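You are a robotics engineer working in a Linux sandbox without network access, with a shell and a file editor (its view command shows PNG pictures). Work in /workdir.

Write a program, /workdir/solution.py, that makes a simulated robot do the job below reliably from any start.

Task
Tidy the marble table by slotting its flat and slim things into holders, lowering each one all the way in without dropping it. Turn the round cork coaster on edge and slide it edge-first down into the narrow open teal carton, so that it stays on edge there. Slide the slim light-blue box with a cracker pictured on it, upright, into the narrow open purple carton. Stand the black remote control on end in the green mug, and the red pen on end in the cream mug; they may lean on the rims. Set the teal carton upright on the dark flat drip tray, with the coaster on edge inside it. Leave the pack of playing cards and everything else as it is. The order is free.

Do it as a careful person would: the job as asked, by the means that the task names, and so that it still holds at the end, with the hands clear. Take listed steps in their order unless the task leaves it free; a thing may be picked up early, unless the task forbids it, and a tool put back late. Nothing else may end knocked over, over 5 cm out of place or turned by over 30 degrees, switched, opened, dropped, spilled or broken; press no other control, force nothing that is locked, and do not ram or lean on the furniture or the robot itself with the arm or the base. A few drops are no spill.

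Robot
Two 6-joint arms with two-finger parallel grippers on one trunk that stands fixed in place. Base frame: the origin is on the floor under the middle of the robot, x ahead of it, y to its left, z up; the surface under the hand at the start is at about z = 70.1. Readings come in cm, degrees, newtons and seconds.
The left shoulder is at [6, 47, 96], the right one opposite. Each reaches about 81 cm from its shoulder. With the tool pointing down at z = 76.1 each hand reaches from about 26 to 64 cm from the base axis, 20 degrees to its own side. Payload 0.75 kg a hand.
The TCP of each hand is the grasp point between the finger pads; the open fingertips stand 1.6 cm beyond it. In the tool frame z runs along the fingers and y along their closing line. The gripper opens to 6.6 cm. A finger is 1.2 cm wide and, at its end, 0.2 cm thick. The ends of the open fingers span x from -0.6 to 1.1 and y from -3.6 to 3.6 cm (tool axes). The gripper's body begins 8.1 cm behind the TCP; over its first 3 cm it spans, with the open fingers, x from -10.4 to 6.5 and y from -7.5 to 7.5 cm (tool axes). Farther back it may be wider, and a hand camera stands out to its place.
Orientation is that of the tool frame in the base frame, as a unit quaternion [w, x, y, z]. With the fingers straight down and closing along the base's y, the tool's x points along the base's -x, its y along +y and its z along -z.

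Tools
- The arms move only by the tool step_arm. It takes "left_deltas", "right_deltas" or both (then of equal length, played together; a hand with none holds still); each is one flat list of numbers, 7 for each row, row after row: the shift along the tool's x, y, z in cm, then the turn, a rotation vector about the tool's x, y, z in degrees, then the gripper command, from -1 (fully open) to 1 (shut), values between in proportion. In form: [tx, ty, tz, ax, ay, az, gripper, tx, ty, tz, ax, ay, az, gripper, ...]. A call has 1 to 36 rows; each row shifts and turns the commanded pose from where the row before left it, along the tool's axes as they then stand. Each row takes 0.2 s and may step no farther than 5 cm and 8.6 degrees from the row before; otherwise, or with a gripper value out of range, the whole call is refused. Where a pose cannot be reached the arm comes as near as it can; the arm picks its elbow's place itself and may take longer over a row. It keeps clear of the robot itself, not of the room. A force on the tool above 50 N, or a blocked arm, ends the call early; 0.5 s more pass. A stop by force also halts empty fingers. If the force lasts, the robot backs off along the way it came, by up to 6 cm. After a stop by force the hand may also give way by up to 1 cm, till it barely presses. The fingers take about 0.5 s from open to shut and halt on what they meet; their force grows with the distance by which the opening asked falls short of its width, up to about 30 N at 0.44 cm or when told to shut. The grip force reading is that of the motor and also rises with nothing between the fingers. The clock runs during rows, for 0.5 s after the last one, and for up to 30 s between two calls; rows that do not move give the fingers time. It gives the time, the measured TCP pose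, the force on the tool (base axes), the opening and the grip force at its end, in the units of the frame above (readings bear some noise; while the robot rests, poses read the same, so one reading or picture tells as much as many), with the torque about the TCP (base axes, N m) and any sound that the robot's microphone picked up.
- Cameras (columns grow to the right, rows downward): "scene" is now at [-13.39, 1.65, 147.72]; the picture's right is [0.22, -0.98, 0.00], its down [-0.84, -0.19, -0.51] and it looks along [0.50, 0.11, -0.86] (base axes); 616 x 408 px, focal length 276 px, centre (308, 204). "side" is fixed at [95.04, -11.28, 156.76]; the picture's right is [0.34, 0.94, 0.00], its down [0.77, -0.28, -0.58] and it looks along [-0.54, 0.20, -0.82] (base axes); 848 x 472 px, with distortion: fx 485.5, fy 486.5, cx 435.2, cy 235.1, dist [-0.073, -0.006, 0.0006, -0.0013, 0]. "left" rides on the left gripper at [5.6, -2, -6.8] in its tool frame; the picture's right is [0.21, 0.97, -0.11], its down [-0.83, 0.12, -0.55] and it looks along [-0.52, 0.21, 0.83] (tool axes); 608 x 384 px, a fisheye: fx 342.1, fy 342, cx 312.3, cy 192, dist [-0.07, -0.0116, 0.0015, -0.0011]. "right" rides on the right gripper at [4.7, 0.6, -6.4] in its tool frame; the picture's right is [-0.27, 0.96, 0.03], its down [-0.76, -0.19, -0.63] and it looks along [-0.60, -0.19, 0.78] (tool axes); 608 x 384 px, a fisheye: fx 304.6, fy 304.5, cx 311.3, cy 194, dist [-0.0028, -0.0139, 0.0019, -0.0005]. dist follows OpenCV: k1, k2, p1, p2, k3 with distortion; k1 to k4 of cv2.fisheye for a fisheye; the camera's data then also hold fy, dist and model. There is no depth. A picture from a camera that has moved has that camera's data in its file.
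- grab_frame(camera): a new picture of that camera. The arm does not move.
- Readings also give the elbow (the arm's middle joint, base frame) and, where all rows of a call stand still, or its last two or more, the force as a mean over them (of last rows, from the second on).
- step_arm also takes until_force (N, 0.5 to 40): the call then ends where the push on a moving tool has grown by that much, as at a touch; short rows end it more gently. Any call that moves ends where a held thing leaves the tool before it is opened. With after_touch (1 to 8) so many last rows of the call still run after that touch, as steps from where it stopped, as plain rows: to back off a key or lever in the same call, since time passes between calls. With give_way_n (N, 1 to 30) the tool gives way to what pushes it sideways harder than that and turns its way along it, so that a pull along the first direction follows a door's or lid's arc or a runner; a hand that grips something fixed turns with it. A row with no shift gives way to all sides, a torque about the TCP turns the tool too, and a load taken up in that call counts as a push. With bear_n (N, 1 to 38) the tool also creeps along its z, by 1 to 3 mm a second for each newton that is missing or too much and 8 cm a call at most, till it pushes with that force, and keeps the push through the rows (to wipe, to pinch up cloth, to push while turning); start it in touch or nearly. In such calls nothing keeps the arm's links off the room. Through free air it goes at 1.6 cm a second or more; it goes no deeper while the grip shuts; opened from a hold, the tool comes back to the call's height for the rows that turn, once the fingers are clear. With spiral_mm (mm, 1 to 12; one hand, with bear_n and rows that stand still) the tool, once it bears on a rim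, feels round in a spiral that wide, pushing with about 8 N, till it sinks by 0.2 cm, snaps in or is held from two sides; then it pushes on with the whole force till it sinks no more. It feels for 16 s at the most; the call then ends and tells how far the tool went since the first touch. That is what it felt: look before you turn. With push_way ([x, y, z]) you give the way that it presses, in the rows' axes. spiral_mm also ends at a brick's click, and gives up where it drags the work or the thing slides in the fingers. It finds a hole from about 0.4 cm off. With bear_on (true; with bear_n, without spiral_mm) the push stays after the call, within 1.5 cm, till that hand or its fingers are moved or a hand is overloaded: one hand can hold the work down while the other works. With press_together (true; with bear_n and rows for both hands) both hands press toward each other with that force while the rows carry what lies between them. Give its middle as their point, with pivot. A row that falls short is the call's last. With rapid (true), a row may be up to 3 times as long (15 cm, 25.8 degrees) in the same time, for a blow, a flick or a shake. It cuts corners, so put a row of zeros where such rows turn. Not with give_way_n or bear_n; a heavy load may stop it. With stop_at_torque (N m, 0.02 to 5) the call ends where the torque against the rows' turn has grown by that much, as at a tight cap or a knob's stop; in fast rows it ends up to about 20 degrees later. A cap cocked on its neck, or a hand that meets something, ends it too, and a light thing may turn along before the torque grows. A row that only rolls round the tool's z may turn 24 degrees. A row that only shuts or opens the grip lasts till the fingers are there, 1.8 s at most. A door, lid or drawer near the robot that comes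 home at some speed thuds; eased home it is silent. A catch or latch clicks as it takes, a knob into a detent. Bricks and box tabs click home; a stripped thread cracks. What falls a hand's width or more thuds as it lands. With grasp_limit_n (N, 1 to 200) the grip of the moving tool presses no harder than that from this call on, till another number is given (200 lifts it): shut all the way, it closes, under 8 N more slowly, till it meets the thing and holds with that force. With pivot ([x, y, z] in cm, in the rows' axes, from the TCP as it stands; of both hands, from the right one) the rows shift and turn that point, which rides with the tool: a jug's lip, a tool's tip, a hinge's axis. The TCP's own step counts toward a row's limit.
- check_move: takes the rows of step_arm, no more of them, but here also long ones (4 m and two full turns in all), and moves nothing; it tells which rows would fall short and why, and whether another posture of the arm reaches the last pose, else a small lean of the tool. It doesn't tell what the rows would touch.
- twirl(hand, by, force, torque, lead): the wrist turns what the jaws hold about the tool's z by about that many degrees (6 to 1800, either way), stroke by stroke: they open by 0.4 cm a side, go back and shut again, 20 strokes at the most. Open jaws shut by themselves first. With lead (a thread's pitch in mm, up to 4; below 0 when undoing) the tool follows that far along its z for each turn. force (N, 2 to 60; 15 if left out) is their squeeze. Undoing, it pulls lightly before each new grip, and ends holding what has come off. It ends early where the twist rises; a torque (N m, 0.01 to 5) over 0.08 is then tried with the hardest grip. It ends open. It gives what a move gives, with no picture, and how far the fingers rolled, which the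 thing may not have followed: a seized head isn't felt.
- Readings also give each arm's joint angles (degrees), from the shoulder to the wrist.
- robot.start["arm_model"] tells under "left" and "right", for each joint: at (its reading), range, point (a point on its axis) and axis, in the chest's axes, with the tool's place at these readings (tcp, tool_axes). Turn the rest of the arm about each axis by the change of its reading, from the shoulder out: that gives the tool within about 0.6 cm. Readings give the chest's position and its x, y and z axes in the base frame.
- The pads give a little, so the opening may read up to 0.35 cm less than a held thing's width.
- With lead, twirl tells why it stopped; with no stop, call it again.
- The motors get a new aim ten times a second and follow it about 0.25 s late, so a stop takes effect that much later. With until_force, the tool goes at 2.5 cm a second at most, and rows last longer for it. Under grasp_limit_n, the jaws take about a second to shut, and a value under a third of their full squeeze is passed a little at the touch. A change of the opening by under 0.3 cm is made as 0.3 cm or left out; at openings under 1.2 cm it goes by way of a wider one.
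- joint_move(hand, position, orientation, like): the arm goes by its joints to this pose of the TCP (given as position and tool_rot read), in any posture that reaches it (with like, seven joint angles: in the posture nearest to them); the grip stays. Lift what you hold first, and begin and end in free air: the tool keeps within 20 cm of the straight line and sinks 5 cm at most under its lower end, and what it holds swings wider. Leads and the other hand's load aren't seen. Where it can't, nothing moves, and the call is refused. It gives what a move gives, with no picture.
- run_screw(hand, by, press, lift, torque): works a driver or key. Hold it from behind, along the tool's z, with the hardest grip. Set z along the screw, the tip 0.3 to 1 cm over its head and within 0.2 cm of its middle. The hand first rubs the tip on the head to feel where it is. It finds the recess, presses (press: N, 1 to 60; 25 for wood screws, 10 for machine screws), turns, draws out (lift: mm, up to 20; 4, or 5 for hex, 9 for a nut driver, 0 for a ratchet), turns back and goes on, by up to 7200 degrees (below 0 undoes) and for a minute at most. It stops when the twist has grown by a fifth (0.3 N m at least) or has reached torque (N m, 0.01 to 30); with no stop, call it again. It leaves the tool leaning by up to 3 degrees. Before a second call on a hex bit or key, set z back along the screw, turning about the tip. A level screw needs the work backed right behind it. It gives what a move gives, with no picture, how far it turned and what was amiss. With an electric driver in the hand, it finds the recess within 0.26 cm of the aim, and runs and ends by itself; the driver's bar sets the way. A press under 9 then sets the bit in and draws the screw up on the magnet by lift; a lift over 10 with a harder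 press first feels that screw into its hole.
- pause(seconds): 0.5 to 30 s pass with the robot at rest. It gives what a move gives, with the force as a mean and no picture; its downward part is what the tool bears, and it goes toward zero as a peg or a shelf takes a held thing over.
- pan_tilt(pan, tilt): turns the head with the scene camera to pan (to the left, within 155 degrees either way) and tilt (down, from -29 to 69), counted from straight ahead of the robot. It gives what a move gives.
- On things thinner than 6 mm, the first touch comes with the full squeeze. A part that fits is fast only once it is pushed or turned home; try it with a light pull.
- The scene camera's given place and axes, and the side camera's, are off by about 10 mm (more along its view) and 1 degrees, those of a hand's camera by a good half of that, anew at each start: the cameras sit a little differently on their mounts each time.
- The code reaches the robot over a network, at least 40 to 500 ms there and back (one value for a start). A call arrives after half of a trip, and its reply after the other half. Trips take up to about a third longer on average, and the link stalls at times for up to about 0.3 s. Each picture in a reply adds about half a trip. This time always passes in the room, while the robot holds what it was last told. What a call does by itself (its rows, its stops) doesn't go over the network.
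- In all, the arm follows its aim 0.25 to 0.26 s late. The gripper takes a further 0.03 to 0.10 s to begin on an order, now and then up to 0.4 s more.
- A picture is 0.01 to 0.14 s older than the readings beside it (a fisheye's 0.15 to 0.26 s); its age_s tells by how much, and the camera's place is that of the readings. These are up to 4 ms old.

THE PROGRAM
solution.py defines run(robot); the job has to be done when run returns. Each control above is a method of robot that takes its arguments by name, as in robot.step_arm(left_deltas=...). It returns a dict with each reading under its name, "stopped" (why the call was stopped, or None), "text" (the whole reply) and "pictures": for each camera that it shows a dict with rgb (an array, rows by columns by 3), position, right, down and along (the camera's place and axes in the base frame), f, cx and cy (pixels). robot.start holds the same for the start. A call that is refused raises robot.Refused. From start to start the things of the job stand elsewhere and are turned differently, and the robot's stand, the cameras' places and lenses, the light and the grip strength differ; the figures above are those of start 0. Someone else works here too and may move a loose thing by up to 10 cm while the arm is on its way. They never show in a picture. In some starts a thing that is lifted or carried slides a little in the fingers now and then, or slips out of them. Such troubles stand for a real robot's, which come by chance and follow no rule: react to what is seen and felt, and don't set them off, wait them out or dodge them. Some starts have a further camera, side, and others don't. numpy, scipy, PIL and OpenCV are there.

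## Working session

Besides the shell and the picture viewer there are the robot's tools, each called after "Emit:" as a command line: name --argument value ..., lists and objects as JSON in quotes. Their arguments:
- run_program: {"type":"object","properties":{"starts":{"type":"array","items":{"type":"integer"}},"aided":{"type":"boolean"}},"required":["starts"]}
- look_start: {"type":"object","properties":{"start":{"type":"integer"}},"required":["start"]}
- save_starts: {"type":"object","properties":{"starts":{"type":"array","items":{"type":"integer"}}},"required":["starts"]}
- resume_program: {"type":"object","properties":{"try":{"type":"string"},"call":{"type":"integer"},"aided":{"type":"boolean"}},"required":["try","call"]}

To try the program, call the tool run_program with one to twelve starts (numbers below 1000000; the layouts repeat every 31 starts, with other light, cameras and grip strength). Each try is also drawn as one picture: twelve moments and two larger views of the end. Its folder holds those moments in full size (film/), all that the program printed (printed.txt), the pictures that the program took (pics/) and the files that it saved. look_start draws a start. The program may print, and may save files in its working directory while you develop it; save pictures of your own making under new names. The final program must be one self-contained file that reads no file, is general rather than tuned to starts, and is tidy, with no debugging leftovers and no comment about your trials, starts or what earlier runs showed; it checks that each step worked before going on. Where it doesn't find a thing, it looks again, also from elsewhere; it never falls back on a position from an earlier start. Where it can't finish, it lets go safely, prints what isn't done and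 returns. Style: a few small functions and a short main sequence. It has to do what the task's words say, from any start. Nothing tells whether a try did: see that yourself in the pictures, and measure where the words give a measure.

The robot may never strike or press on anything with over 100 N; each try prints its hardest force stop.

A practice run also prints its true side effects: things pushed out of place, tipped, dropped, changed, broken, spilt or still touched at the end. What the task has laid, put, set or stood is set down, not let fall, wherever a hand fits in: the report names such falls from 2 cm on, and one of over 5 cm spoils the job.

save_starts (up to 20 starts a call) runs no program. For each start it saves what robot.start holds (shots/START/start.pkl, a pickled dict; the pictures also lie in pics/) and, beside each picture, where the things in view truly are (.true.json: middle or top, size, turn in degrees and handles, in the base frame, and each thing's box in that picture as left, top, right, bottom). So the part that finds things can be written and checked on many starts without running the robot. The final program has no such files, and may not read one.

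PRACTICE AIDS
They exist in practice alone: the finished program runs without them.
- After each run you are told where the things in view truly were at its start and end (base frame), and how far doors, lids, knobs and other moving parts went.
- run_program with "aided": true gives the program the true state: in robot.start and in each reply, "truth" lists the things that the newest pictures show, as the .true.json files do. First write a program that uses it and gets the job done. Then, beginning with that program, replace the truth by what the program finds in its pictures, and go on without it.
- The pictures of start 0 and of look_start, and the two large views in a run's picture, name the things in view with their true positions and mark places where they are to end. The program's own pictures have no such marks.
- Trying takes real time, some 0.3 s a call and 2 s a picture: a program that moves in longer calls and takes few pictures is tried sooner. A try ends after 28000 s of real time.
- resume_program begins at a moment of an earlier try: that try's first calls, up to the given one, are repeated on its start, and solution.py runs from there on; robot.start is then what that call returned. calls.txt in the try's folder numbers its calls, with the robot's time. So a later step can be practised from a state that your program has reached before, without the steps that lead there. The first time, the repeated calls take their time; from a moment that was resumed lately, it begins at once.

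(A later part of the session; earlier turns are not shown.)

```bash
cd /workdir && cat src/f_arm.py src/g_plan.py
```

```text
# ---------------------------------------------------------------- moving an arm

OPEN = 6.6
RANDOM = np.random.default_rng(0)
MIRROR = {"left": np.ones(6), "right": np.array([-1, 1, 1, -1, 1, -1])}
PARKED = np.array([50, -14, 100, 0, 90, 0])
LOOKING_DOWN = np.array([0, 10, 80, 0, 90, 0])


def facing(side, point):
    """A raised posture with the hand over the table, turned toward a point."""
    x, y = (point - SHOULDER[side])[:2]
    return LOOKING_DOWN + [np.degrees(np.arctan2(y, x)), 0, 0, 0, 0, 0]


class Setback(Exception):
    """A step did not work out."""


class BadHold(Setback):
    """A setback that calls for putting the thing down and taking it anew."""


class DeadEnd(Setback):
    """A setback that trying again at once would not mend."""


class Arm:
    """Takes an arm to wanted joint readings, allowing for the friction and sag of its joints."""

    def __init__(self, world, side):
        self.world, self.side, self.opening = world, side, OPEN
        self.way_out, self.taken_from = [], None
        self.extra_lag, self.forward = np.zeros((2, 6)), np.ones(6, bool)
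        self.take_bearings()

    def take_bearings(self):
        """Command the pose that the arm has, so that the rows to come start from a known one."""
        robot, reply, side = self.world.robot, self.world.reply, self.side
        self.aim, self.wanted = read_pose(reply, side), self.joints()
        with suppress(robot.Refused):
            self.world.reply = robot.joint_move(
                hand=side, position=list(reply[f"{side}_position"]),
                orientation=list(reply[f"{side}_tool_rot"]), like=list(reply[f"{side}_joint angles"]))

    def joints(self):
        return read_joints(self.world.reply, self.side)

    def width(self):
        return self.world.reply[f"{self.side}_width"]

    def lag(self, q):
        """By how much each joint will read more than it is told, going the way it last went."""
        load = np.sin(np.radians(q[1] + 11.3)) + 0.65 * np.sin(np.radians(q[1] + q[2]))
        usual = np.array([[0.15, 0.3 + 1.2 * load, 0.55, 0.25, 0.25, 0.25],
                          [-0.15, -0.55, -0.35, -0.25, -0.25, -0.25]])
        return np.choose(self.forward, usual + self.extra_lag)

    def rows_to(self, pose):
        """Rows of step_arm that take the commanded pose to this one."""
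        step, rows = step_between(self.aim, pose), []
        count, start = int(max(norm(step[:3]) / 4.8, norm(step[3:]) / 8.3)) + 1, self.aim
        for part in np.arange(1, count + 1) / count:
            before, self.aim = self.aim, start @ nudge(part * step)
            rows.append(step_between(before, self.aim))
        return rows

    def send(self, rows, **options):
        grip = 1 - 2 * self.opening / OPEN
        for first in range(0, len(rows), 36):
            deltas = [float(number) for row in rows[first:first + 36] for number in (*row, grip)]
            reply = self.world.robot.step_arm(**{f"{self.side}_deltas": deltas}, **options)
            self.world.reply = reply
            if reply["stopped"] or "out of reach" in reply["text"]:
                self.take_bearings()
                raise Setback(f"the {self.side} arm stopped: {reply['stopped'] or 'out of reach'}")

    def follow(self, path, free=True, **options):
        """Go through these postures; where the arm ends up free, learn from how far it is off."""
        rows = []
        for q in path:
            self.forward = np.where(np.abs(q - self.wanted) > 0.03, q > self.wanted, self.forward)
            self.wanted = q
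            rows += self.rows_to(tool_pose(self.side, q - self.lag(q)))
        self.send(rows + [np.zeros(6)], **options)
        miss = self.joints() - self.wanted
        if free:
            self.extra_lag[self.forward.astype(int), range(6)] += miss
            self.extra_lag = np.clip(self.extra_lag, -2, 2)

    def settle(self, tolerance=0.15):
        """Correct the joints that came to rest off the mark."""
        wanted = self.wanted
        for _ in range(3):
            self.wanted = q = self.joints()
            miss = step_between(tool_pose(self.side, q), tool_pose(self.side, wanted))
            if norm(miss[:3]) + 0.05 * norm(miss[3:]) < tolerance:
                break
            self.follow([np.where(np.abs(wanted - q) > [0.08, 0.08, 0.1, 0.2, 0.2, 0.4], wanted, q)])
        self.wanted = self.joints()

    def slide(self, *poses, pace=1.2, **options):
        """Take the tool in straight lines through these true poses, by pace cm a row."""
        start, path = self.world.tool(self.side, q=self.wanted), []
        for pose in poses:
            step = step_between(start, pose)
            count = int(max(norm(step[:3]), norm(step[3:]) / 2.5) / pace) + 1
            path += [start @ nudge(part * step) for part in np.arange(1, count + 1) / count]
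            start = pose
        path = self.world.joints(self.side, np.array(path))
        if joint_room(path).min() < -4:
            raise Setback(f"the {self.side} arm cannot reach there")
        self.follow(path, **options)

    def travel(self, goal):
        """Go to a posture by the joints, raised on the way as far as is needed to clear all."""
        if joint_room(goal) < -4:
            raise Setback(f"the {self.side} arm cannot reach there")
        start, room = self.wanted, Room(self.world)
        routes = []
        for rise in (0, 3, 6, 10, 15, 20, 30, 40):
            up = np.array([0, -rise, 0, 0, 0, 0])
            stops = np.array([start, start + up, goal + up, goal])
            stops[1:3] = np.maximum(stops[1:3], JOINT_MIN)
            path = np.vstack([np.linspace(a, b, int(norm((b - a) / [3, 3, 4, 6, 6, 7])) + 2)[1:]
                              for a, b in zip(stops, stops[1:]) if np.any(a != b)] or [goal])
            gaps = room.clearance(self.side, np.vstack([start, path]))
            tools = tool_pose(self.side, np.vstack([start, path]))[:, :3, 3]
            needed = np.minimum(gaps[0] - 0.3 + 0.15 * norm(tools - tools[0], axis=1),
                                gaps[-1] - 0.3 + 0.15 * norm(tools - tools[-1], axis=1))
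            routes.append((np.max(np.minimum(needed, 3.5) - gaps), path))
            if routes[-1][0] <= 0:
                break
        self.follow(min(routes, key=lambda route: route[0])[1])

    def view_quality(self, lenses, points):
        """How well each point would show from each pose of the hand's camera."""
        world, side, view = self.world, self.side, self.world.views[self.side]
        row, column, inside = view.pixels(place(inv(lenses), points))
        own = grey_erosion(world.cover(view, world.hand_parts(side) + world.load(side)), 5)
        sight = lenses[:, None, :3, 3] - points
        return (inside * np.isinf(own[row // 2, column // 2]) * ramp(unit(sight)[..., Z], 0.55, 9, 0.4)
                * np.minimum(1, 36 / norm(sight, axis=-1))**2)

    def aim_at(self, points, near, freedom, weigh=lambda eyes: 1):
        """Go to the posture, within some degrees of freedom from near, in which the camera has the
        best view of the points; gives how well each of them is in view.

        weigh tells what each point counts for from each place of the camera."""
        world, side = self.world, self.side
        offsets = RANDOM.normal(size=(3000, 6)) * np.linspace(0, 1, 3000)[:, None]**0.5
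        q = near + freedom * offsets * [0.8, 0.5, 0.6, 0.8, 0.8, 2]
        lenses = world.tool(side, q=q) @ world.lens(side)
        quality, room = self.view_quality(lenses, points), Room(world).clearance(side, q)
        worth = (quality * weigh(lenses[:, :3, 3])).sum(1)
        cost = (strain(q) + squeeze(room, np.clip(room[0] - 0.1, 0.5, 2.5), 5)
                + norm(offsets, axis=1) / 4)
        cost[lenses[:, Z, 3] < min(lenses[0, Z, 3] - 1, world.table() + 28)] = np.inf
        best = np.argmin(cost - 8 * worth / worth[np.isfinite(cost)].max(initial=1e-6))
        if np.isfinite(cost[best]):
            self.travel(q[best])
        return quality[best]

    def watch(self, points):
        """Aim at points round the other hand from the side of its fingers, past its arm."""
        world, other = self.world, OTHER[self.side]

        def weigh(eyes):
            sights = unit(eyes - points[:, None])
            hits = [[shape.hit(place(inv(pose), point)[0], rays @ pose[:3, :3])
                     for point, rays in zip(points, sights)] for shape, pose in world.arm_parts(other)]
            return (np.isinf(hits).all(0) * (0.3 + np.abs(sights @ world.tool(other)[:3, Y]))).T

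        self.aim_at(points, facing(self.side, points.mean(0)), 36, weigh)

    def withdraw(self):
        """Leave a tight place by the poses that were noted for it."""
        poses, self.way_out = self.way_out, []
        poses = [pose for pose in poses if joint_room(self.world.joints(self.side, pose)) > -3]
        if poses:
            self.slide(*poses, pace=0.8)

    def park(self):
        if norm(self.wanted - PARKED * MIRROR[self.side]) > 5:
            self.travel(PARKED * MIRROR[self.side])

    def grip(self, opening, **options):
        self.opening = opening
        self.send([np.zeros(6)] * 2, **options)


# ---------------------------------------------------------------- choosing grasps and goals

# For each thing: the opening to take it with, the grip force (N), the width that the shut
# fingers read, and how far it is lowered into its holder.
Job = namedtuple("Job", "opening force width depth")
JOBS = {
    "teal carton": Job(3.6, 10, 0.25, 2.5),
    "coaster": Job(4.0, 25, 0.5, 7.2),
    "cracker box": Job(OPEN, 4, 3.75, 7.2),
    "remote": Job(OPEN, 30, 4.5, 8.8),
    "pen": Job(3.6, 20, 0.9, 8.8),
}
Plan = namedtuple("Plan", "cost side approach hold goal")
FROM_ABOVE = turn(Y, 180) @ shift(-0.27, 0, -1.6)
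CARTON_FLOOR, MUG_FLOOR, TRAY_FLOOR = 0.3, 0.7, 0.3
LIFT, BACK_OFF, PUSH = 13.0, 4.0, 4.5
RELAY_COST, PUSH_COST = 2.5, 2.0


def choices(*options):
    """Every combination of the options, as one array for each of them."""
    return np.array(list(product(*options)), float).T


def upright_grasps(x, y, z, pitches):
    """Holds with the fingertips at these places and the pads along the thing's length."""
    x, y, pitch, flip = choices(x, y, pitches, [0, 180])
    tips = shift(x, y, z + 0.5 * np.abs(np.sin(np.radians(pitch))))
    return tips, turn(Y, pitch) @ turn(Z, flip) @ FROM_ABOVE, x, pitch


def rim_grasps(world):
    """Holds on the coaster's faces, where it overhangs the carton that it lies on."""
    carton = inv(world.pose("coaster")) @ world.pose("purple carton")
    side, heading, flip = choices([0, 180], range(-60, 61, 15), [0, 180])
    walls = carton @ turn(Z, side) @ shift(y=3.1 * world.size("purple carton"))
    tips = walls @ shift(inv(walls)[:, X, 3], 0.5 * np.abs(np.sin(np.radians(heading))))
    tips[:, Z, 3] = SHAPES["coaster"].middle[Z]
    bite = 4.8 * world.size("coaster") - norm(tips[:, :2, 3], axis=1)
    return (tips @ turn(Z, heading), turn(X, -90) @ turn(Z, flip) @ FROM_ABOVE,
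            2 * squeeze(bite, 0.7, 1.9))


def grasps(world, name):
    """Tool poses in the thing's axes: the holds, for each hold the slightly askew poses from which
    the closing fingers pull the thing into it, and the costs of those."""
    size, askew, extra = world.size(name), np.eye(4)[None], np.zeros(1)
    if name == "coaster":
        tips, hands, cost = rim_grasps(world)
        askew, extra = turn(X, [17, 23, 30, 37]), np.array([0, 0.1, 0.4, 1.2])
    elif name == "teal carton":
        tips, hands, x, pitch = upright_grasps([-2, 0, 2], [-2.8 * size, 2.8 * size],
                                               CARTON_HEIGHT * size - 2.4, range(-45, 46, 15))
        slant = np.radians(pitch)
        to_end_wall = 6.2 - np.abs(x + 2.2 * np.tan(slant)) - 1.5 / np.cos(slant)
        cost = squeeze(to_end_wall, 0.8, 2) + 0.1 * np.abs(x) + (pitch / 80)**2
    elif name == "cracker box":
        tips, hands, x, pitch = upright_grasps([0], [0], 12.5 * size - 3, range(-60, 61, 15))
        cost = (pitch / 80)**2
    elif name == "pen":
        tips, hands, x, pitch = upright_grasps([-4.6, -3.3, 3.3, 4.6], [0], -0.15, range(-48, 49, 12))
        cost = (pitch / 120)**2 + (x / 8)**2
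        askew, extra = askew_poses(name, [0, -20, 20], [0, -10, 10, -19, 19, -28, 28])
    else:
        tips, hands, x, pitch = upright_grasps([-4.5, -2.5, 2.5, 4.5], [0], 0.1, range(-48, 49, 12))
        cost = (pitch / 120)**2 + (x / 6)**2
        askew, extra = askew_poses(name, [0], [0, -6, 6, -11, 11])
    holds, palm = tips @ hands, hand_points(0)
    palm = place(holds, palm[palm[:, Z] < -5.5]) / size
    cost = cost + squeeze(SHAPES[name].gap(palm).min(-1), 0.3, 1.2)
    return holds, tips[:, None] @ askew @ hands[:, None], cost[:, None] + extra


def askew_poses(name, yaws, rolls):
    """Turns of the open hand that leave its lower fingertip at the same height, and their costs."""
    yaw, roll = choices(yaws, rolls)
    raised = shift(z=JOBS[name].opening / 2 * np.abs(np.sin(np.radians(roll))))
    cost = np.abs(yaw) / 40 + 1.5 * (roll / max(rolls))**2
    return raised @ turn(Z, yaw) @ turn(X, roll), cost


def seats(world, name):
    """Poses in its holder's axes in which a thing is all the way in, and their costs."""
    size, shape = world.size(name), SHAPES[name]
    centred = shift(*-size * shape.middle)
    if name == "teal carton":
        x, y, yaw = choices(np.arange(-3, 3.1, 1.5), np.arange(-3, 3.1, 1.5), range(0, 360, 12))
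        poses = shift(x, y, TRAY_FLOOR) @ turn(Z, yaw)
        to_rim = ([11.3, 6.9] - np.abs(place(poses, size * shape.corners)[..., :2])).min((1, 2))
        return poses[to_rim > 0.3], 1.5 * squeeze(to_rim[to_rim > 0.3], 0.3, 2.5)
    if name == "cracker box":
        x, yaw = choices([-1.7, 0, 1.7], [0, 180])
        return shift(x, 0, CARTON_FLOOR) @ turn(Z, yaw), 0.2 * np.abs(x)
    if name == "coaster":
        face, spin = choices([-90, 90], range(0, 360, 10))
        poses = shift(z=CARTON_FLOOR + 4.8 * size) @ turn(X, face) @ turn(Z, spin) @ centred
        return poses, np.zeros(len(poses))
    most, length = (20, 14.2) if name == "pen" else (10, 17.5)
    yaw, lean, end = choices(range(0, 360, 15), np.linspace(-most, most, 5), [-1, 1])
    foot = turn(Z, yaw) @ shift(-4.4 * np.tan(np.radians(lean)), 0, MUG_FLOOR)
    standing = turn(Y, lean + 90 * end) @ shift(-end * length / 2, 0, -shape.middle[Z])
    return foot @ standing, 0.8 * (lean / most)**2


def taking_cost(room, name, side, tools):
    back = BACK_OFF if name == "coaster" else 0
    return room.cost(side, tools, JOBS[name].opening, back, LIFT)


def setting_cost(room, name, side, tools):
    """The fingers stay above the holder's rim, and the hand's camera is best on top."""
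    rim = room.world.table() + SHAPES[HOLDER[name]].corners[:, Z].max()
    sunk = squeeze((tools @ shift(z=1.6))[..., Z, 3] - rim, -1.0, 0.8)
    blind = np.clip(-tools[..., Z, X], 0, 0.4)
    return sunk + blind + room.cost(side, tools, JOBS[name].opening, BACK_OFF, JOBS[name].depth + 5)


def ways_to_take(world, room, name, side):
    """For each hold: the hold, the best pose to close the fingers in, and its cost."""
    holds, approaches, cost = grasps(world, name)
    cost = cost + taking_cost(room, name, side, world.pose(name) @ approaches)
    return holds, approaches[range(len(holds)), cost.argmin(1)], cost.min(1)


def goals_for(world, room, name):
    """Where a thing may end; the carton goes where the coaster can still be slotted into it."""
    poses, cost = seats(world, name)
    poses = world.pose(HOLDER[name]) @ poses
    if name == "teal carton" and {"coaster", "purple carton"} <= set(world.known) - set(world.inside):
        onward = []
        for side in SHOULDER:
            holds, _, taking = ways_to_take(world, Room(world, "coaster"), "coaster", side)
            tools = poses[:, None] @ seats(world, "coaster")[0] @ holds[taking.argmin()]
            onward.append(min(taking.min(), 6) + setting_cost(room, "coaster", side, tools).min(1))
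        cost = cost + np.minimum(np.min(onward, axis=0), 12)
    return poses, cost


def lying_cost(world, room, name, poses):
    """The cost of having a thing on the table in these poses, near to or on top of others."""
    outline = place(poses, SHAPES[name].points[::8] * [1.15, 1, 0] + [0, 0, 2])
    gaps = [SHAPES[other].gap(place(inv(world.body(other)), outline - [0, 0, 1.5])).min(-1)
            for other in world.known if other != name]
    return room.crowding(outline) + squeeze(np.min(gaps, axis=0), 0.5, 3)


def free_spots(world, room, name):
    """The freest poses for a thing on the part of the table that the other things stand round."""
    middles = np.array([world.middle(other)[:2] for other in world.known])
    x, y, yaw = choices(range(26, 58, 4), range(-60, 61, 4), range(0, 360, 20))
    among = Delaunay(middles).find_simplex(np.c_[x, y]) >= 0
    poses = (shift(x, y, world.table()) @ turn(Z, yaw))[among]
    cost = lying_cost(world, room, name, poses)
    return poses[cost <= cost.min() + 0.1]


def cheapest(ways, goals, setting):
    plans = []
    for side, (holds, approaches, taking) in ways.items():
        total = taking + setting[side]
        goal, hold = np.unravel_index(total.argmin(), total.shape)
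        plans.append(Plan(total.min(), side, approaches[hold], holds[hold], goals[goal]))
    return min(plans, key=lambda plan: plan.cost)


def relay_plan(world, room, name, ways, setting):
    """Set a thing down where either hand can take it better."""
    spots, holds = free_spots(world, room, name), ways["left"][0]
    taking = {side: taking_cost(room, name, side, spots[:, None] @ holds) for side in ways}
    onward = np.min([taking[side] + setting[side].min(0) for side in ways], axis=(0, 2))
    cost = RELAY_COST + 1.5 * onward + lying_cost(world, room, name, spots)
    return cheapest(ways, spots, {side: taking[side] + cost[:, None] for side in ways})


def pushes(shape):
    """Places to push at on a slab's sides and corners, as poses whose y is the way of the push,
    and the moves of the slab that come of them."""
    (length, width, _), gyration = shape.size, 0.26 * shape.size[X]
    places = np.r_[shift(length * np.array([-0.34, -0.2, 0, 0.2, 0.34]), -width / 2),
                   shift(length * np.array([-0.47, 0.47]), -0.43 * width) @ turn(Z, [-32, 32])]
    places = np.r_[places, turn(Z, 180) @ places]
    lever = -inv(places)[:, X, 3] / gyration
    moved = (PUSH - 1) / (1 + lever**2)
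    x, y = moved * places[:, :2, Y].T
    return places, shift(x, y) @ turn(Z, np.degrees(moved * lever / gyration))


def push_plan(world, room, name, setting):
    """Push a flat thing sideways with the shut fingers, to where there is room to grasp it."""
    places, moves = pushes(SHAPES[name])
    outcomes, (_, approaches, cost) = world.pose(name) @ moves, grasps(world, name)
    onward = np.min([taking_cost(room, name, side, outcomes[:, None, None] @ approaches)
                     + cost + setting[side].min(0)[:, None] for side in SHOULDER], axis=(0, 2, 3))
    behind, heading, tilt, spin = choices([0.9, 1.7], range(0, 360, 30), [15, 25, 35, 45],
                                          range(0, 360, 20))
    hands = shift(0, -behind, 0.7) @ turn(Z, heading) @ turn(Y, tilt) @ turn(Z, spin) @ FROM_ABOVE
    starts, ends = places[:, None] @ hands, places[:, None] @ shift(y=PUSH) @ hands
    fingers = np.vstack([finger.edges[0][::3] for finger in FINGERS.values()])
    gaps = np.array([SHAPES[name].gap(place(tools, fingers[fingers[:, Z] > -1])).min(-1) for tools in starts])
    cost = ((PUSH_COST + onward.clip(max=30) + lying_cost(world, room, name, outcomes))[:, None]
            + (tilt / 45)**2 + 6 * squeeze(gaps, -0.3, 0.5))
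    plans = []
    for side in SHOULDER:
        total = cost + np.max([room.cost(side, world.pose(name) @ tools, 0, 0, LIFT)
                               for tools in (starts, ends)], axis=0)
        best = np.unravel_index(total.argmin(), total.shape)
        plans.append(Plan(total.min(), side, starts[best], None, ends[best]))
    return min(plans, key=lambda plan: plan.cost)


def make_plan(world, name):
    """The best next move for a thing. A plan without a goal takes it straight to its holder, one
    without a hold pushes it, and one with both sets it down on the table at the goal."""
    room = Room(world, name)
    ways = {side: ways_to_take(world, room, name, side) for side in SHOULDER}
    holds, (goals, cost) = ways["left"][0], goals_for(world, room, name)
    setting = {side: cost[:, None] + setting_cost(room, name, side, goals[:, None] @ holds)
               for side in SHOULDER}
    plans = [cheapest(ways, goals, setting)._replace(goal=None)]
    if plans[0].cost > RELAY_COST + 1 and name in ("cracker box", "remote", "pen"):
        plans.append(relay_plan(world, room, name, ways, setting))
    if plans[0].cost > PUSH_COST + 1 and name == "remote":
        plans.append(push_plan(world, room, name, setting))
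    return min(plans, key=lambda plan: plan.cost)
```

```bash
cd /workdir && cat src/d_world.py
```

```text
# ---------------------------------------------------------------- what is where

TABLE_HEIGHT = 70.5
CARTON_HEIGHT, MUG_HEIGHT = 7.5, 9.5
GRIP_PLANE = turn(X, 90)
PADS = block([0.3], [-0.5, 0.5, 1.5], [0])
UNPLACED = np.array([4, 4, 0.03, 0.2, 0.2, 25])
UNSEATED = np.array([4, 4, 0.4, 0.5, 0.5, 25])
IN_GRIP = np.array([0.3, 0.3, 0.08, 1.5, 1.5, 3.0])
SLID = np.array([0.6, 0.6, 0.08, 2.5, 2.5, 6.0])
IN_HOLDER = np.array([0.3, 0.3, 0.4, 3.0, 3.0, 5.0])
SIZE_SPREAD = {"coaster": 0.03, "cracker box": 0.03, "purple carton": 0.03, "teal carton": 0.03,
               "tray": 0.04}
# The shares of its outline that must be found, and of its surface that must be in view,
# for a thing to count as found in a new place.
PROOF = {"coaster": (0.55, 0.4), "green mug": (0.5, 0.4), "cracker box": (0.74, 0.5),
         "purple carton": (0.35, 0.2), "teal carton": (0.5, 0.4),
         "cream mug": (0.42, 0.5), "remote": (0.8, 0.6), "pen": (0.55, 0.5), "tray": (0.7, 0.45)}
CELLS = np.moveaxis(np.mgrid[-2:90, -95:96, -2:34], 0, -1).astype(np.float32)
FLAT = [COLOUR_INDEX[colour] for colour in ("slate", "black", "red")]
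ANY_BACKDROP = 999.0
HOLDER = {"teal carton": "tray", "coaster": "teal carton", "cracker box": "purple carton",
          "remote": "green mug", "pen": "cream mug"}
RESTS = {"coaster": [shift(z=CARTON_HEIGHT)]}


class Belief:
    """A Gaussian estimate of named groups of numbers."""

    def __init__(self, spreads):
        ends = np.cumsum([len(spread) for spread in spreads.values()])
        self.slots = {name: np.arange(end - len(spreads[name]), end)
                      for name, end in zip(spreads, ends)}
        self.mean = np.zeros(ends[-1])
        self.cov = np.diag(np.concatenate(list(spreads.values()))**2)

    def loosen(self, name, spread):
        self.cov[self.slots[name], self.slots[name]] += np.square(spread)

    def fade(self, name, spread, keep=0.0):
        """Forget a group, or all but a share of it."""
        slot = self.slots[name]
        self.mean[slot] *= keep
        self.cov[slot] *= keep
        self.cov[:, slot] *= keep
        self.loosen(name, np.multiply(spread, np.sqrt(1 - keep**2)))


class Fit:
    """The belief as it would be after matching one body's outline in a picture.

    pose_of gives the body's pose in the camera's axes for a state; the search begins at start."""

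    def __init__(self, belief, groups, pose_of, view, shape, cover, start, reach=8):
        self.mean, self.cov, self.pose = belief.mean, belief.cov, start
        self.support = self.surprise = self.match = self.share = self.area = 0.0
        slots = np.concatenate([belief.slots[group] for group in groups])
        for span in (reach, (reach + 2) // 2, max(3, reach // 4)):
            edges = find_edges(view, shape, self.pose, cover, span)
            if edges is None or np.count_nonzero(edges[3]) < 4:
                self.support = 0.0
                return
            self.settle(belief, slots, pose_of, view, shape, edges, span)
        self.match, self.share, self.area = likeness(view, shape, self.pose, cover)

    def settle(self, belief, slots, pose_of, view, shape, edges, span):
        """An iterated Kalman update in which stray edges lose their weight."""
        points, pixels, normals, weights = edges

        def misses(poses):
            return ((pixels - view.project(place(poses, points))) * normals).sum(-1)

        noise = np.hypot(0.7, shape.rough * view.focal[0] / norm(place(self.pose, points), axis=1))
        miss, identity = misses(self.pose), np.eye(len(self.mean))
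        here = misses(pose_of(self.mean))
        varied = np.array([pose_of(self.mean + 1e-3 * identity[slot]) for slot in slots])
        slope = np.zeros((len(points), len(self.mean)))
        slope[:, slots] = (here - misses(varied)).T / 1e-3
        for width in np.linspace(span, span / 4, 3):
            trust = weights / noise**2 / (1 + miss**2 / (noise**2 + width**2))**2
            trust *= min(1.0, 14 / weights.sum())
            gain = inv(identity + (slope.T * trust) @ slope @ belief.cov)
            pull = gain @ (slope.T * trust) @ (here + slope @ (self.mean - belief.mean))
            self.mean = belief.mean + belief.cov @ pull
            self.pose = pose_of(self.mean)
            miss = here = misses(self.pose)
        self.cov = (belief.cov @ gain + gain.T @ belief.cov) / 2
        self.surprise = pull @ belief.cov @ pull
        self.support = np.sum((weights > 0) & (np.abs(miss) < 1.7 * noise)) / (len(miss) + 6)

    def merit(self):
        """The share of the outline that was found, less something for wrong colours within it."""
        return self.support - 0.4 * max(0.2 - self.match / max(self.share, 0.01), 0)

    def holds(self, support, share):
        return self.merit() > support and self.share > share and self.surprise < 40 * self.support**2


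def slid(poses, middle, moves):
    """Poses moved in their parent's x-y plane and turned about their middles."""
    centre = place(poses, middle)[..., 0, :]
    x, y, angle = np.moveaxis(moves, -1, 0)
    return (shift(centre[..., X] + x, centre[..., Y] + y) @ turn(Z, angle)
            @ shift(-centre[..., X], -centre[..., Y]) @ poses)


def rate(view, shape, poses, cover):
    """How much of the picture each of many poses explains."""
    rated = [likeness(view, shape, poses[i:i + 400], cover) for i in range(0, len(poses), 400)]
    match, _, area = np.concatenate(rated, axis=1)
    return match * area


def best_matches(view, shape, parent, seeds, cover):
    """Slide and turn seed poses in the parent's plane until the colours agree; gives the best
    pose at each of up to three places."""
    random, found = np.random.default_rng(0), []
    if len(seeds):
        seeds = seeds[np.argsort(-rate(view, shape, parent @ seeds, cover))]
    while len(seeds) and len(found) < 3:
        near = norm(seeds[:, :3, 3] - seeds[0, :3, 3], axis=1) < 10
        best, seeds = seeds[near][:8], seeds[~near]
        for spread in (1.5, 0.9, 0.5, 0.25, 0.12):
            moves = spread * random.normal(size=(12, len(best), 3)) * [1, 1, 12 * any(shape.headings)]
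            tried = np.r_[best, slid(best, shape.middle, moves).reshape(-1, 4, 4)]
            rating = rate(view, shape, parent @ tried, cover)
            best = tried[np.argsort(-rating)[:8]]
        found.append((rating.max(), best[0]))
    return [pose for rating, pose in sorted(found, key=lambda pair: -pair[0]) if rating > 0]


def best_slide(view, shape, parent, start, cover):
    """Swing and shift a held thing between the pads until the colours agree."""
    x, y, angle = block(np.arange(-2, 2.1, 0.5), np.arange(-2, 2.1, 0.5), range(-60, 61, 3)).T
    tried = shift(x, y) @ turn(Z, angle) @ start
    gripped = (shape.gap(place(inv(tried), PADS)).min(1) < 0.3) & (np.hypot(x, y) < 2.1)
    rating = rate(view, shape, parent @ tried[gripped], cover)
    effort = (np.hypot(x, y) / 2 + np.abs(angle) / 60)[gripped]
    return tried[gripped][np.argsort(0.12 * effort * np.abs(rating) - rating)[:1]]


def best_lean(view, shape, parent, start, cover, holder):
    """Tip and shift a thing within the walls of its holder until the colours agree."""
    random, best, pivot = np.random.default_rng(0), start[None], shift(*holder.middle)
    outline = shape.edges[0][::len(shape.edges[0]) // 60]
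    for spread, count in ((1.6, 2400), (0.8, 800), (0.4, 400), (0.2, 200)):
        x, y, z, a, b, c = spread * random.normal(size=(6, count)) * random.random(count)
        moves = shift(x, y, z / 3) @ turn(X, 20 * a) @ turn(Y, 20 * b) @ turn(Z, 20 * c)
        tried = pivot @ moves @ inv(pivot) @ best[np.arange(count) % len(best)]
        points = place(tried, outline)
        within = (holder.gap(points) < 0) | (points[..., Z] > holder.size[Z]) | (points[..., Z] < 0.5)
        tried = np.r_[best, tried[within.all(1)]]
        best = tried[np.argsort(-rate(view, shape, parent @ tried, cover))[:8]]
    return best[0]


class World:
    """Where the things are and how the arms and cameras are off, refined with every picture."""

    PLAY = [0.15, 0.2, 0.2, 0.35, 0.35, 0.4]

    def __init__(self, robot):
        self.robot, self.reply = robot, robot.start
        spreads = {"table": [1.0], "scene": [1.0, 1.0, 1.3, 0.9, 0.9, 0.7]}
        for side in SHOULDER:
            spreads[side] = [0.35, 0.35, 0.65, 0.35, 0.35, 0.35]
            spreads[side, "joints"] = [0.5, 0.6, 0.6, 2.5, 2.5, 2.5]
            spreads[side, "base"] = [0.6, 0.6, 0.6, 0.5, 0.5, 0.5]
            spreads[side, "play"] = self.PLAY
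        for name in SHAPES:
            spreads[name], spreads[name, "size"] = UNPLACED, [SIZE_SPREAD.get(name, 0.012)]
        self.belief = Belief(spreads)
        self.mount = {side: inv(read_pose(self.reply, side))
                      @ stated_pose(self.reply["pictures"][side]) for side in SHOULDER}
        self.pictured_at = {side: read_joints(self.reply, side) for side in SHOULDER}
        self.known, self.held, self.inside, self.views = {}, {}, {}, {}
        self.lost, self.doubted, self.vain_searches = set(), set(), Counter()
        self.clutter = (CELLS[..., X] > 20) & (CELLS[..., Z] > 1) & (CELLS[..., Z] < 12)

    # Poses by the present estimate, or by the given state.

    def value(self, group, state=None):
        return (self.belief.mean if state is None else state)[self.belief.slots[group]]

    def table(self, state=None):
        return TABLE_HEIGHT + self.value("table", state)[0]

    def arm_base(self, side, state=None):
        middle = shift(40, 0, TABLE_HEIGHT)
        return middle @ nudge(self.value((side, "base"), state)) @ inv(middle)

    def joint_error(self, side, state=None):
        return self.value((side, "joints"), state) + self.value((side, "play"), state)

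    def tool(self, side, state=None, q=None):
        """Where the tool truly is at the joint readings q (the latest, if left out)."""
        q = read_joints(self.reply, side) if q is None else q
        return self.arm_base(side, state) @ tool_pose(side, q + self.joint_error(side, state))

    def joints(self, side, poses):
        """The joint readings at which the tool truly has these poses."""
        return joints_for(side, inv(self.arm_base(side)) @ poses) - self.joint_error(side)

    def lens(self, side, state=None):
        return self.mount[side] @ nudge(self.value(side, state))

    def camera(self, view, state=None):
        if view.camera in SHOULDER:
            return self.tool(view.camera, state) @ self.lens(view.camera, state)
        return view.stated @ nudge(self.value("scene", state))

    def parent(self, name, state=None):
        """The frame in whose x-y plane a thing can slide: the pads', a holder's or the table's."""
        if name in self.held:
            return self.tool(self.held[name], state) @ GRIP_PLANE
        if name in self.inside:
            return self.pose(self.inside[name], state)
        return shift(z=self.table(state))

    def pose(self, name, state=None):
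        step, start = self.value(name, state), self.known[name]
        pose = nudge(step) @ start
        if name not in self.held:
            pose[:3, 3] = start[:3, 3] + step[:3]
        return self.parent(name, state) @ pose

    def size(self, name, state=None):
        return 1 + self.value((name, "size"), state)[0]

    def body(self, name, state=None):
        """The pose with the thing's size worked in."""
        return self.pose(name, state) @ np.diag([self.size(name, state)] * 3 + [1])

    def middle(self, name):
        return place(self.body(name), SHAPES[name].middle)[0]

    def put(self, name, pose, spread, keeper=None):
        """Note that a thing now has this pose: in the named hand or holder, or by itself."""
        self.held.pop(name, None)
        self.inside.pop(name, None)
        if keeper:
            (self.held if keeper in SHOULDER else self.inside)[name] = keeper
        self.known[name] = inv(self.parent(name)) @ pose
        self.belief.fade(name, spread)

    def lose(self, name, pose):
        """Note that a thing's place is no longer known; this pose is the best guess."""
        self.put(name, pose, UNSEATED)
        self.lost.add(name)

    def missing(self, name):
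        return name not in self.known or name in self.lost

    def loose(self):
        """The things that are neither in a hand nor in a holder."""
        return set(SHAPES) - set(self.held) - set(self.inside)

    def hand_parts(self, side):
        tool, width = self.tool(side), self.reply[f"{side}_width"]
        return [(shape, tool) for shape in PALM] + [
            (shapes[sign], tool @ shift(y=sign * width / 2))
            for shapes in (FINGERS, KNUCKLES) for sign in (-1, 1)]

    def load(self, side):
        return [(SHAPES[name], self.body(name)) for name in self.held if self.held[name] == side]

    def arm_parts(self, side):
        q, shoulder = read_joints(self.reply, side), shift(*SHOULDER[side])
        return [(FOOT, shoulder), (ARM, shoulder @ turn(Z, q[0]) @ turn(Y, q[1])),
                (ARM, links(side, q)[0]), *self.hand_parts(side)]

    def robot_parts(self):
        return [(PLATFORM, np.eye(4)), *self.arm_parts("left"), *self.arm_parts("right")]

    # Taking in a picture.

    def look(self, camera):
        """Take a picture and update all that it shows; gives the names of the things seen."""
        picture = self.robot.grab_frame(camera=camera)["pictures"][camera]
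        view = self.views[camera] = View(camera, picture)
        self.let_time_pass()
        if camera in SHOULDER and self.reply[f"{camera}_width"] > 6.4:
            self.find_fingers(view)
        depths = {name: self.depth(name, view) for name in self.known if name not in self.lost}
        depths["robot"], seen = self.cover(view, self.robot_parts()), set()
        for name in sorted(SHAPES, key=lambda name: -self.plainness(name, view, depths)):
            cover = self.hiding(name, view, depths)
            if self.track(name, view, cover):
                seen.add(name)
                self.lost.discard(name)
                depths[name] = self.depth(name, view)
            elif (name in self.loose() & set(depths) and not self.unsure(camera)
                  and is_bare(view, depths[name], cover)):
                self.lost.add(name)
                del depths[name]
        self.drop_doubles(view, depths)
        if seen and not self.unsure(camera):
            self.carve(view, depths, seen & self.loose())
        return seen - self.lost

    def drop_doubles(self, view, depths):
        """Of two things that are taken to be in one place, only the likelier one is there."""
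        for pair in combinations(sorted(self.loose() & set(depths) - {"tray"}), 2):
            if norm(self.middle(pair[0]) - self.middle(pair[1])) < 2.5:
                self.lost.add(min(pair, key=lambda name: likeness(
                    view, SHAPES[name], self.in_view(name, view), depths["robot"])[0]))

    def depth(self, name, view, open_top=False):
        return depth_map(view, SHAPES[name], self.in_view(name, view), open_top)

    def hiding(self, name, view, depths):
        """The depth of all that may hide a thing. Anything may lie behind one that is in a hand
        or a holder, it shows through its holder's opening, and black does not show on black."""
        others = {other: depth for other, depth in depths.items() if other != name}
        if name in self.loose():
            return np.min(list(others.values()), axis=0)
        if name == "remote":
            others["robot"] = np.where(np.isinf(others["robot"]), np.inf, 0)
        if HOLDER[name] in others:
            others[HOLDER[name]] = self.depth(HOLDER[name], view, open_top=True)
        return np.min(list(others.values()), axis=0).clip(max=ANY_BACKDROP)

    def cover(self, view, parts):
        """The depth beyond which these parts, and the rim of the lens, hide the view."""
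        back = inv(self.camera(view))
        depths = [depth_map(view, shape, back @ pose) for shape, pose in parts]
        return np.minimum(grey_erosion(np.min(depths, axis=0), 5), view.blind)

    def carve(self, view, depths, seen):
        """Whatever stands on the table besides the known things is not where the marble or a flat
        thing shows through."""
        flat = [depths[name] for name in seen & {"tray", "remote", "pen"}]
        clear = view.bare[::2, ::2] | np.isfinite(flat).any(0) & (view.colours[::2, ::2, FLAT].max(-1) > 0.5)
        clear &= np.isinf(depths["robot"])
        points = CELLS[self.clutter] + [0, 0, self.table()]
        row, column, inside = view.pixels(place(inv(self.camera(view)), points))
        free = inside & clear[row // 2, column // 2]
        for name in seen:
            plan = place(inv(self.body(name)), points) * [1, 1, 0] + SHAPES[name].middle * [0, 0, 1]
            free |= SHAPES[name].gap(plan) < (1.3 if "mug" in name else 2.3)
        self.clutter[self.clutter] = ~free

    def let_time_pass(self):
        for side, before in self.pictured_at.items():
            self.pictured_at[side] = q = read_joints(self.reply, side)
            self.belief.fade((side, "play"), self.PLAY, np.exp(-np.sqrt(norm(q - before) / 30)))
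        for name in self.known:
            self.belief.loosen(name, IN_GRIP / 4 if name in self.held else [0.03, 0.03, 0, 0, 0, 0.3])

    def in_view(self, name, view, state=None):
        return inv(self.camera(view, state)) @ self.body(name, state)

    def fit(self, name, view, cover, start=None):
        """Match a thing's outline, beginning where it is expected or at the pose start."""
        start = self.in_view(name, view) if start is None else start
        groups = ["table", view.camera, name, (name, "size")]
        groups += [self.inside[name]] if name in self.inside else []
        groups += product({view.camera, self.held.get(name)} & set(SHOULDER),
                          ("joints", "base", "play"))
        reach = 0.7 * view.focal[0] / norm(place(start, SHAPES[name].middle))
        return Fit(self.belief, groups, lambda state: self.in_view(name, view, state), view,
                   SHAPES[name], cover, start, int(np.clip(reach, 4, 18)))

    def fit_anew(self, name, view, cover, pose):
        """Match a thing's outline as if it had been moved to this pose in its parent's frame."""
        moved = copy(self)
        moved.known, moved.belief = {**self.known, name: pose}, deepcopy(self.belief)
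        moved.belief.fade(name, SLID if name in self.held else IN_HOLDER if name in self.inside
                          else UNSEATED if name in self.known or pose[Z, 3] > 5 else UNPLACED)
        return moved.fit(name, view, cover)

    def accept(self, fit):
        self.belief.mean, self.belief.cov = fit.mean, fit.cov

    def find_fingers(self, view):
        """Tell how the camera sits on the hand from where it sees the open fingers."""
        side, clear = view.camera, np.full(view.blind.shape, np.inf)
        unsure = self.belief.cov.diagonal()[self.belief.slots[side][X]] > 0.05
        for sign, shape in FINGERS.items():
            def pose_of(state, y=sign * self.reply[f"{side}_width"] / 2):
                return inv(self.lens(side, state)) @ shift(y=y)
            fit = Fit(self.belief, [side], pose_of, view, shape, clear, pose_of(None),
                      36 if unsure else 6)
            if fit.support > 0.5 and fit.surprise < 25:
                self.accept(fit)

    def unsure(self, camera):
        """Whether nothing has told yet which way this camera truly looks."""
        if camera not in SHOULDER:
            return False
        return self.belief.cov.diagonal()[self.belief.slots[camera, "joints"]].max() > 2.0**2

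    def plainness(self, name, view, depths):
        """How well a thing shows where it is expected; the plainest are matched first."""
        if name not in depths or self.unsure(view.camera):
            return 0
        fit = self.fit(name, view, self.hiding(name, view, depths))
        return fit.merit() if fit.holds(0.5, 0.2) else 0

    def track(self, name, view, cover):
        """Match a thing where it is expected, unless it shows clearly better somewhere else."""
        support, share = PROOF[name] if name in self.loose() else (0.5, 0.15)
        options, standard = [], 0
        if name in self.known and not self.unsure(view.camera):
            fit = self.fit(name, view, cover)
            standard = fit.merit()
            if fit.holds(0.7 * support, 0.1):
                options.append((standard, fit, self.known[name]))
        for pose in self.search(name, view, cover) if standard < 0.7 else []:
            if name in self.known and not options:
                start = self.in_view(name, view) @ inv(self.pose(name)) @ self.parent(name) @ pose
                fit = self.fit(name, view, cover, start)
                if fit.holds(0.8 * support, share / 2):
                    options.append((fit.merit(), fit, self.known[name]))
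            fit = self.fit_anew(name, view, cover, pose)
            TRACE(self, name, view, fit, (support, share), pose, standard)
            if fit.holds(support * self.strictness(name, pose), share) and self.may_be_at(name, view, cover, fit.pose):
                options.append((fit.merit() - 0.2, fit, pose))
        if options:
            _, fit, self.known[name] = max(options, key=lambda option: option[0])
            self.accept(fit)
        return bool(options)

    def strictness(self, name, pose):
        """A lost thing is most readily taken to be near its old place, and the longer a thing is
        searched for, the less proof will do."""
        near = name in self.lost and norm((pose - self.known[name])[:3, 3]) < 11
        return 0.8**near * 0.9**self.vain_searches[name]

    def may_be_at(self, name, view, cover, pose):
        """A thing whose place is known does not count as moved just for being half hidden."""
        if self.missing(name) or name not in self.loose():
            return True
        shape = SHAPES[name]
        return has_moved(view, shape, self.depth(name, view) < cover, depth_map(view, shape, pose) < cover)

    def search(self, name, view, cover):
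        """Poses in its parent's frame in which a thing agrees with the picture's colours."""
        shape, size = SHAPES[name], np.diag([self.size(name)] * 3 + [1])
        parent = inv(self.camera(view)) @ self.parent(name)
        if self.held.get(name) == view.camera:
            return []
        if name in self.held:
            start = inv(self.parent(name)) @ self.body(name)
            return list(best_slide(view, shape, parent, start, cover) @ inv(size))
        if name in self.inside:
            holder = SHAPES[self.inside[name]]
            if self.inside[name] in self.lost or not view.pixels(place(parent, holder.middle))[2][0]:
                return []
            return [best_lean(view, shape, parent, self.known[name] @ size, cover, holder) @ inv(size)]
        seeds = self.seeds(name, view, cover)
        return [pose @ inv(size) for pose in best_matches(view, shape, parent, seeds @ size, cover)]

    def seeds(self, name, view, cover):
        """Poses in the parent's frame from which to begin a search."""
        shape = SHAPES[name]
        eye = inv(self.parent(name)) @ self.camera(view)
        coloured = view.colours[::2, ::2, shape.main_colour] > 0.5
        rays, seeds = view.rays[coloured] @ eye[:3, :3].T, []
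        for rest in RESTS.get(name, [np.eye(4)]):
            middle = place(rest, shape.middle)[0]
            reach = (eye[Z, 3] - middle[Z]) / np.maximum(-rays[:, Z], 1e-3)
            spots = eye[:2, 3] + reach[:, None] * rays[:, :2]
            near = ((reach < cover[coloured] + 2) & (rays[:, Z] < -0.35) & (spots[:, X] > 15)
                    & (spots[:, X] < 76) & (np.abs(spots[:, Y]) < 90))
            if name in self.known and name not in self.lost:
                near &= norm(spots - self.middle(name)[:2], axis=1) < 16
            pitch = np.clip(shape.size[:2].min() / 2.5, 0.6, 4)
            spots = np.unique(np.rint(spots[near] / pitch), axis=0) * pitch - middle[:2]
            moves = [(x, y, angle) for x, y in spots[::1 + len(spots) // 80]
                     for angle in shape.headings]
            seeds += list(slid(rest, shape.middle, np.array(moves))) if moves else []
        return np.reshape(seeds, (-1, 4, 4))
```

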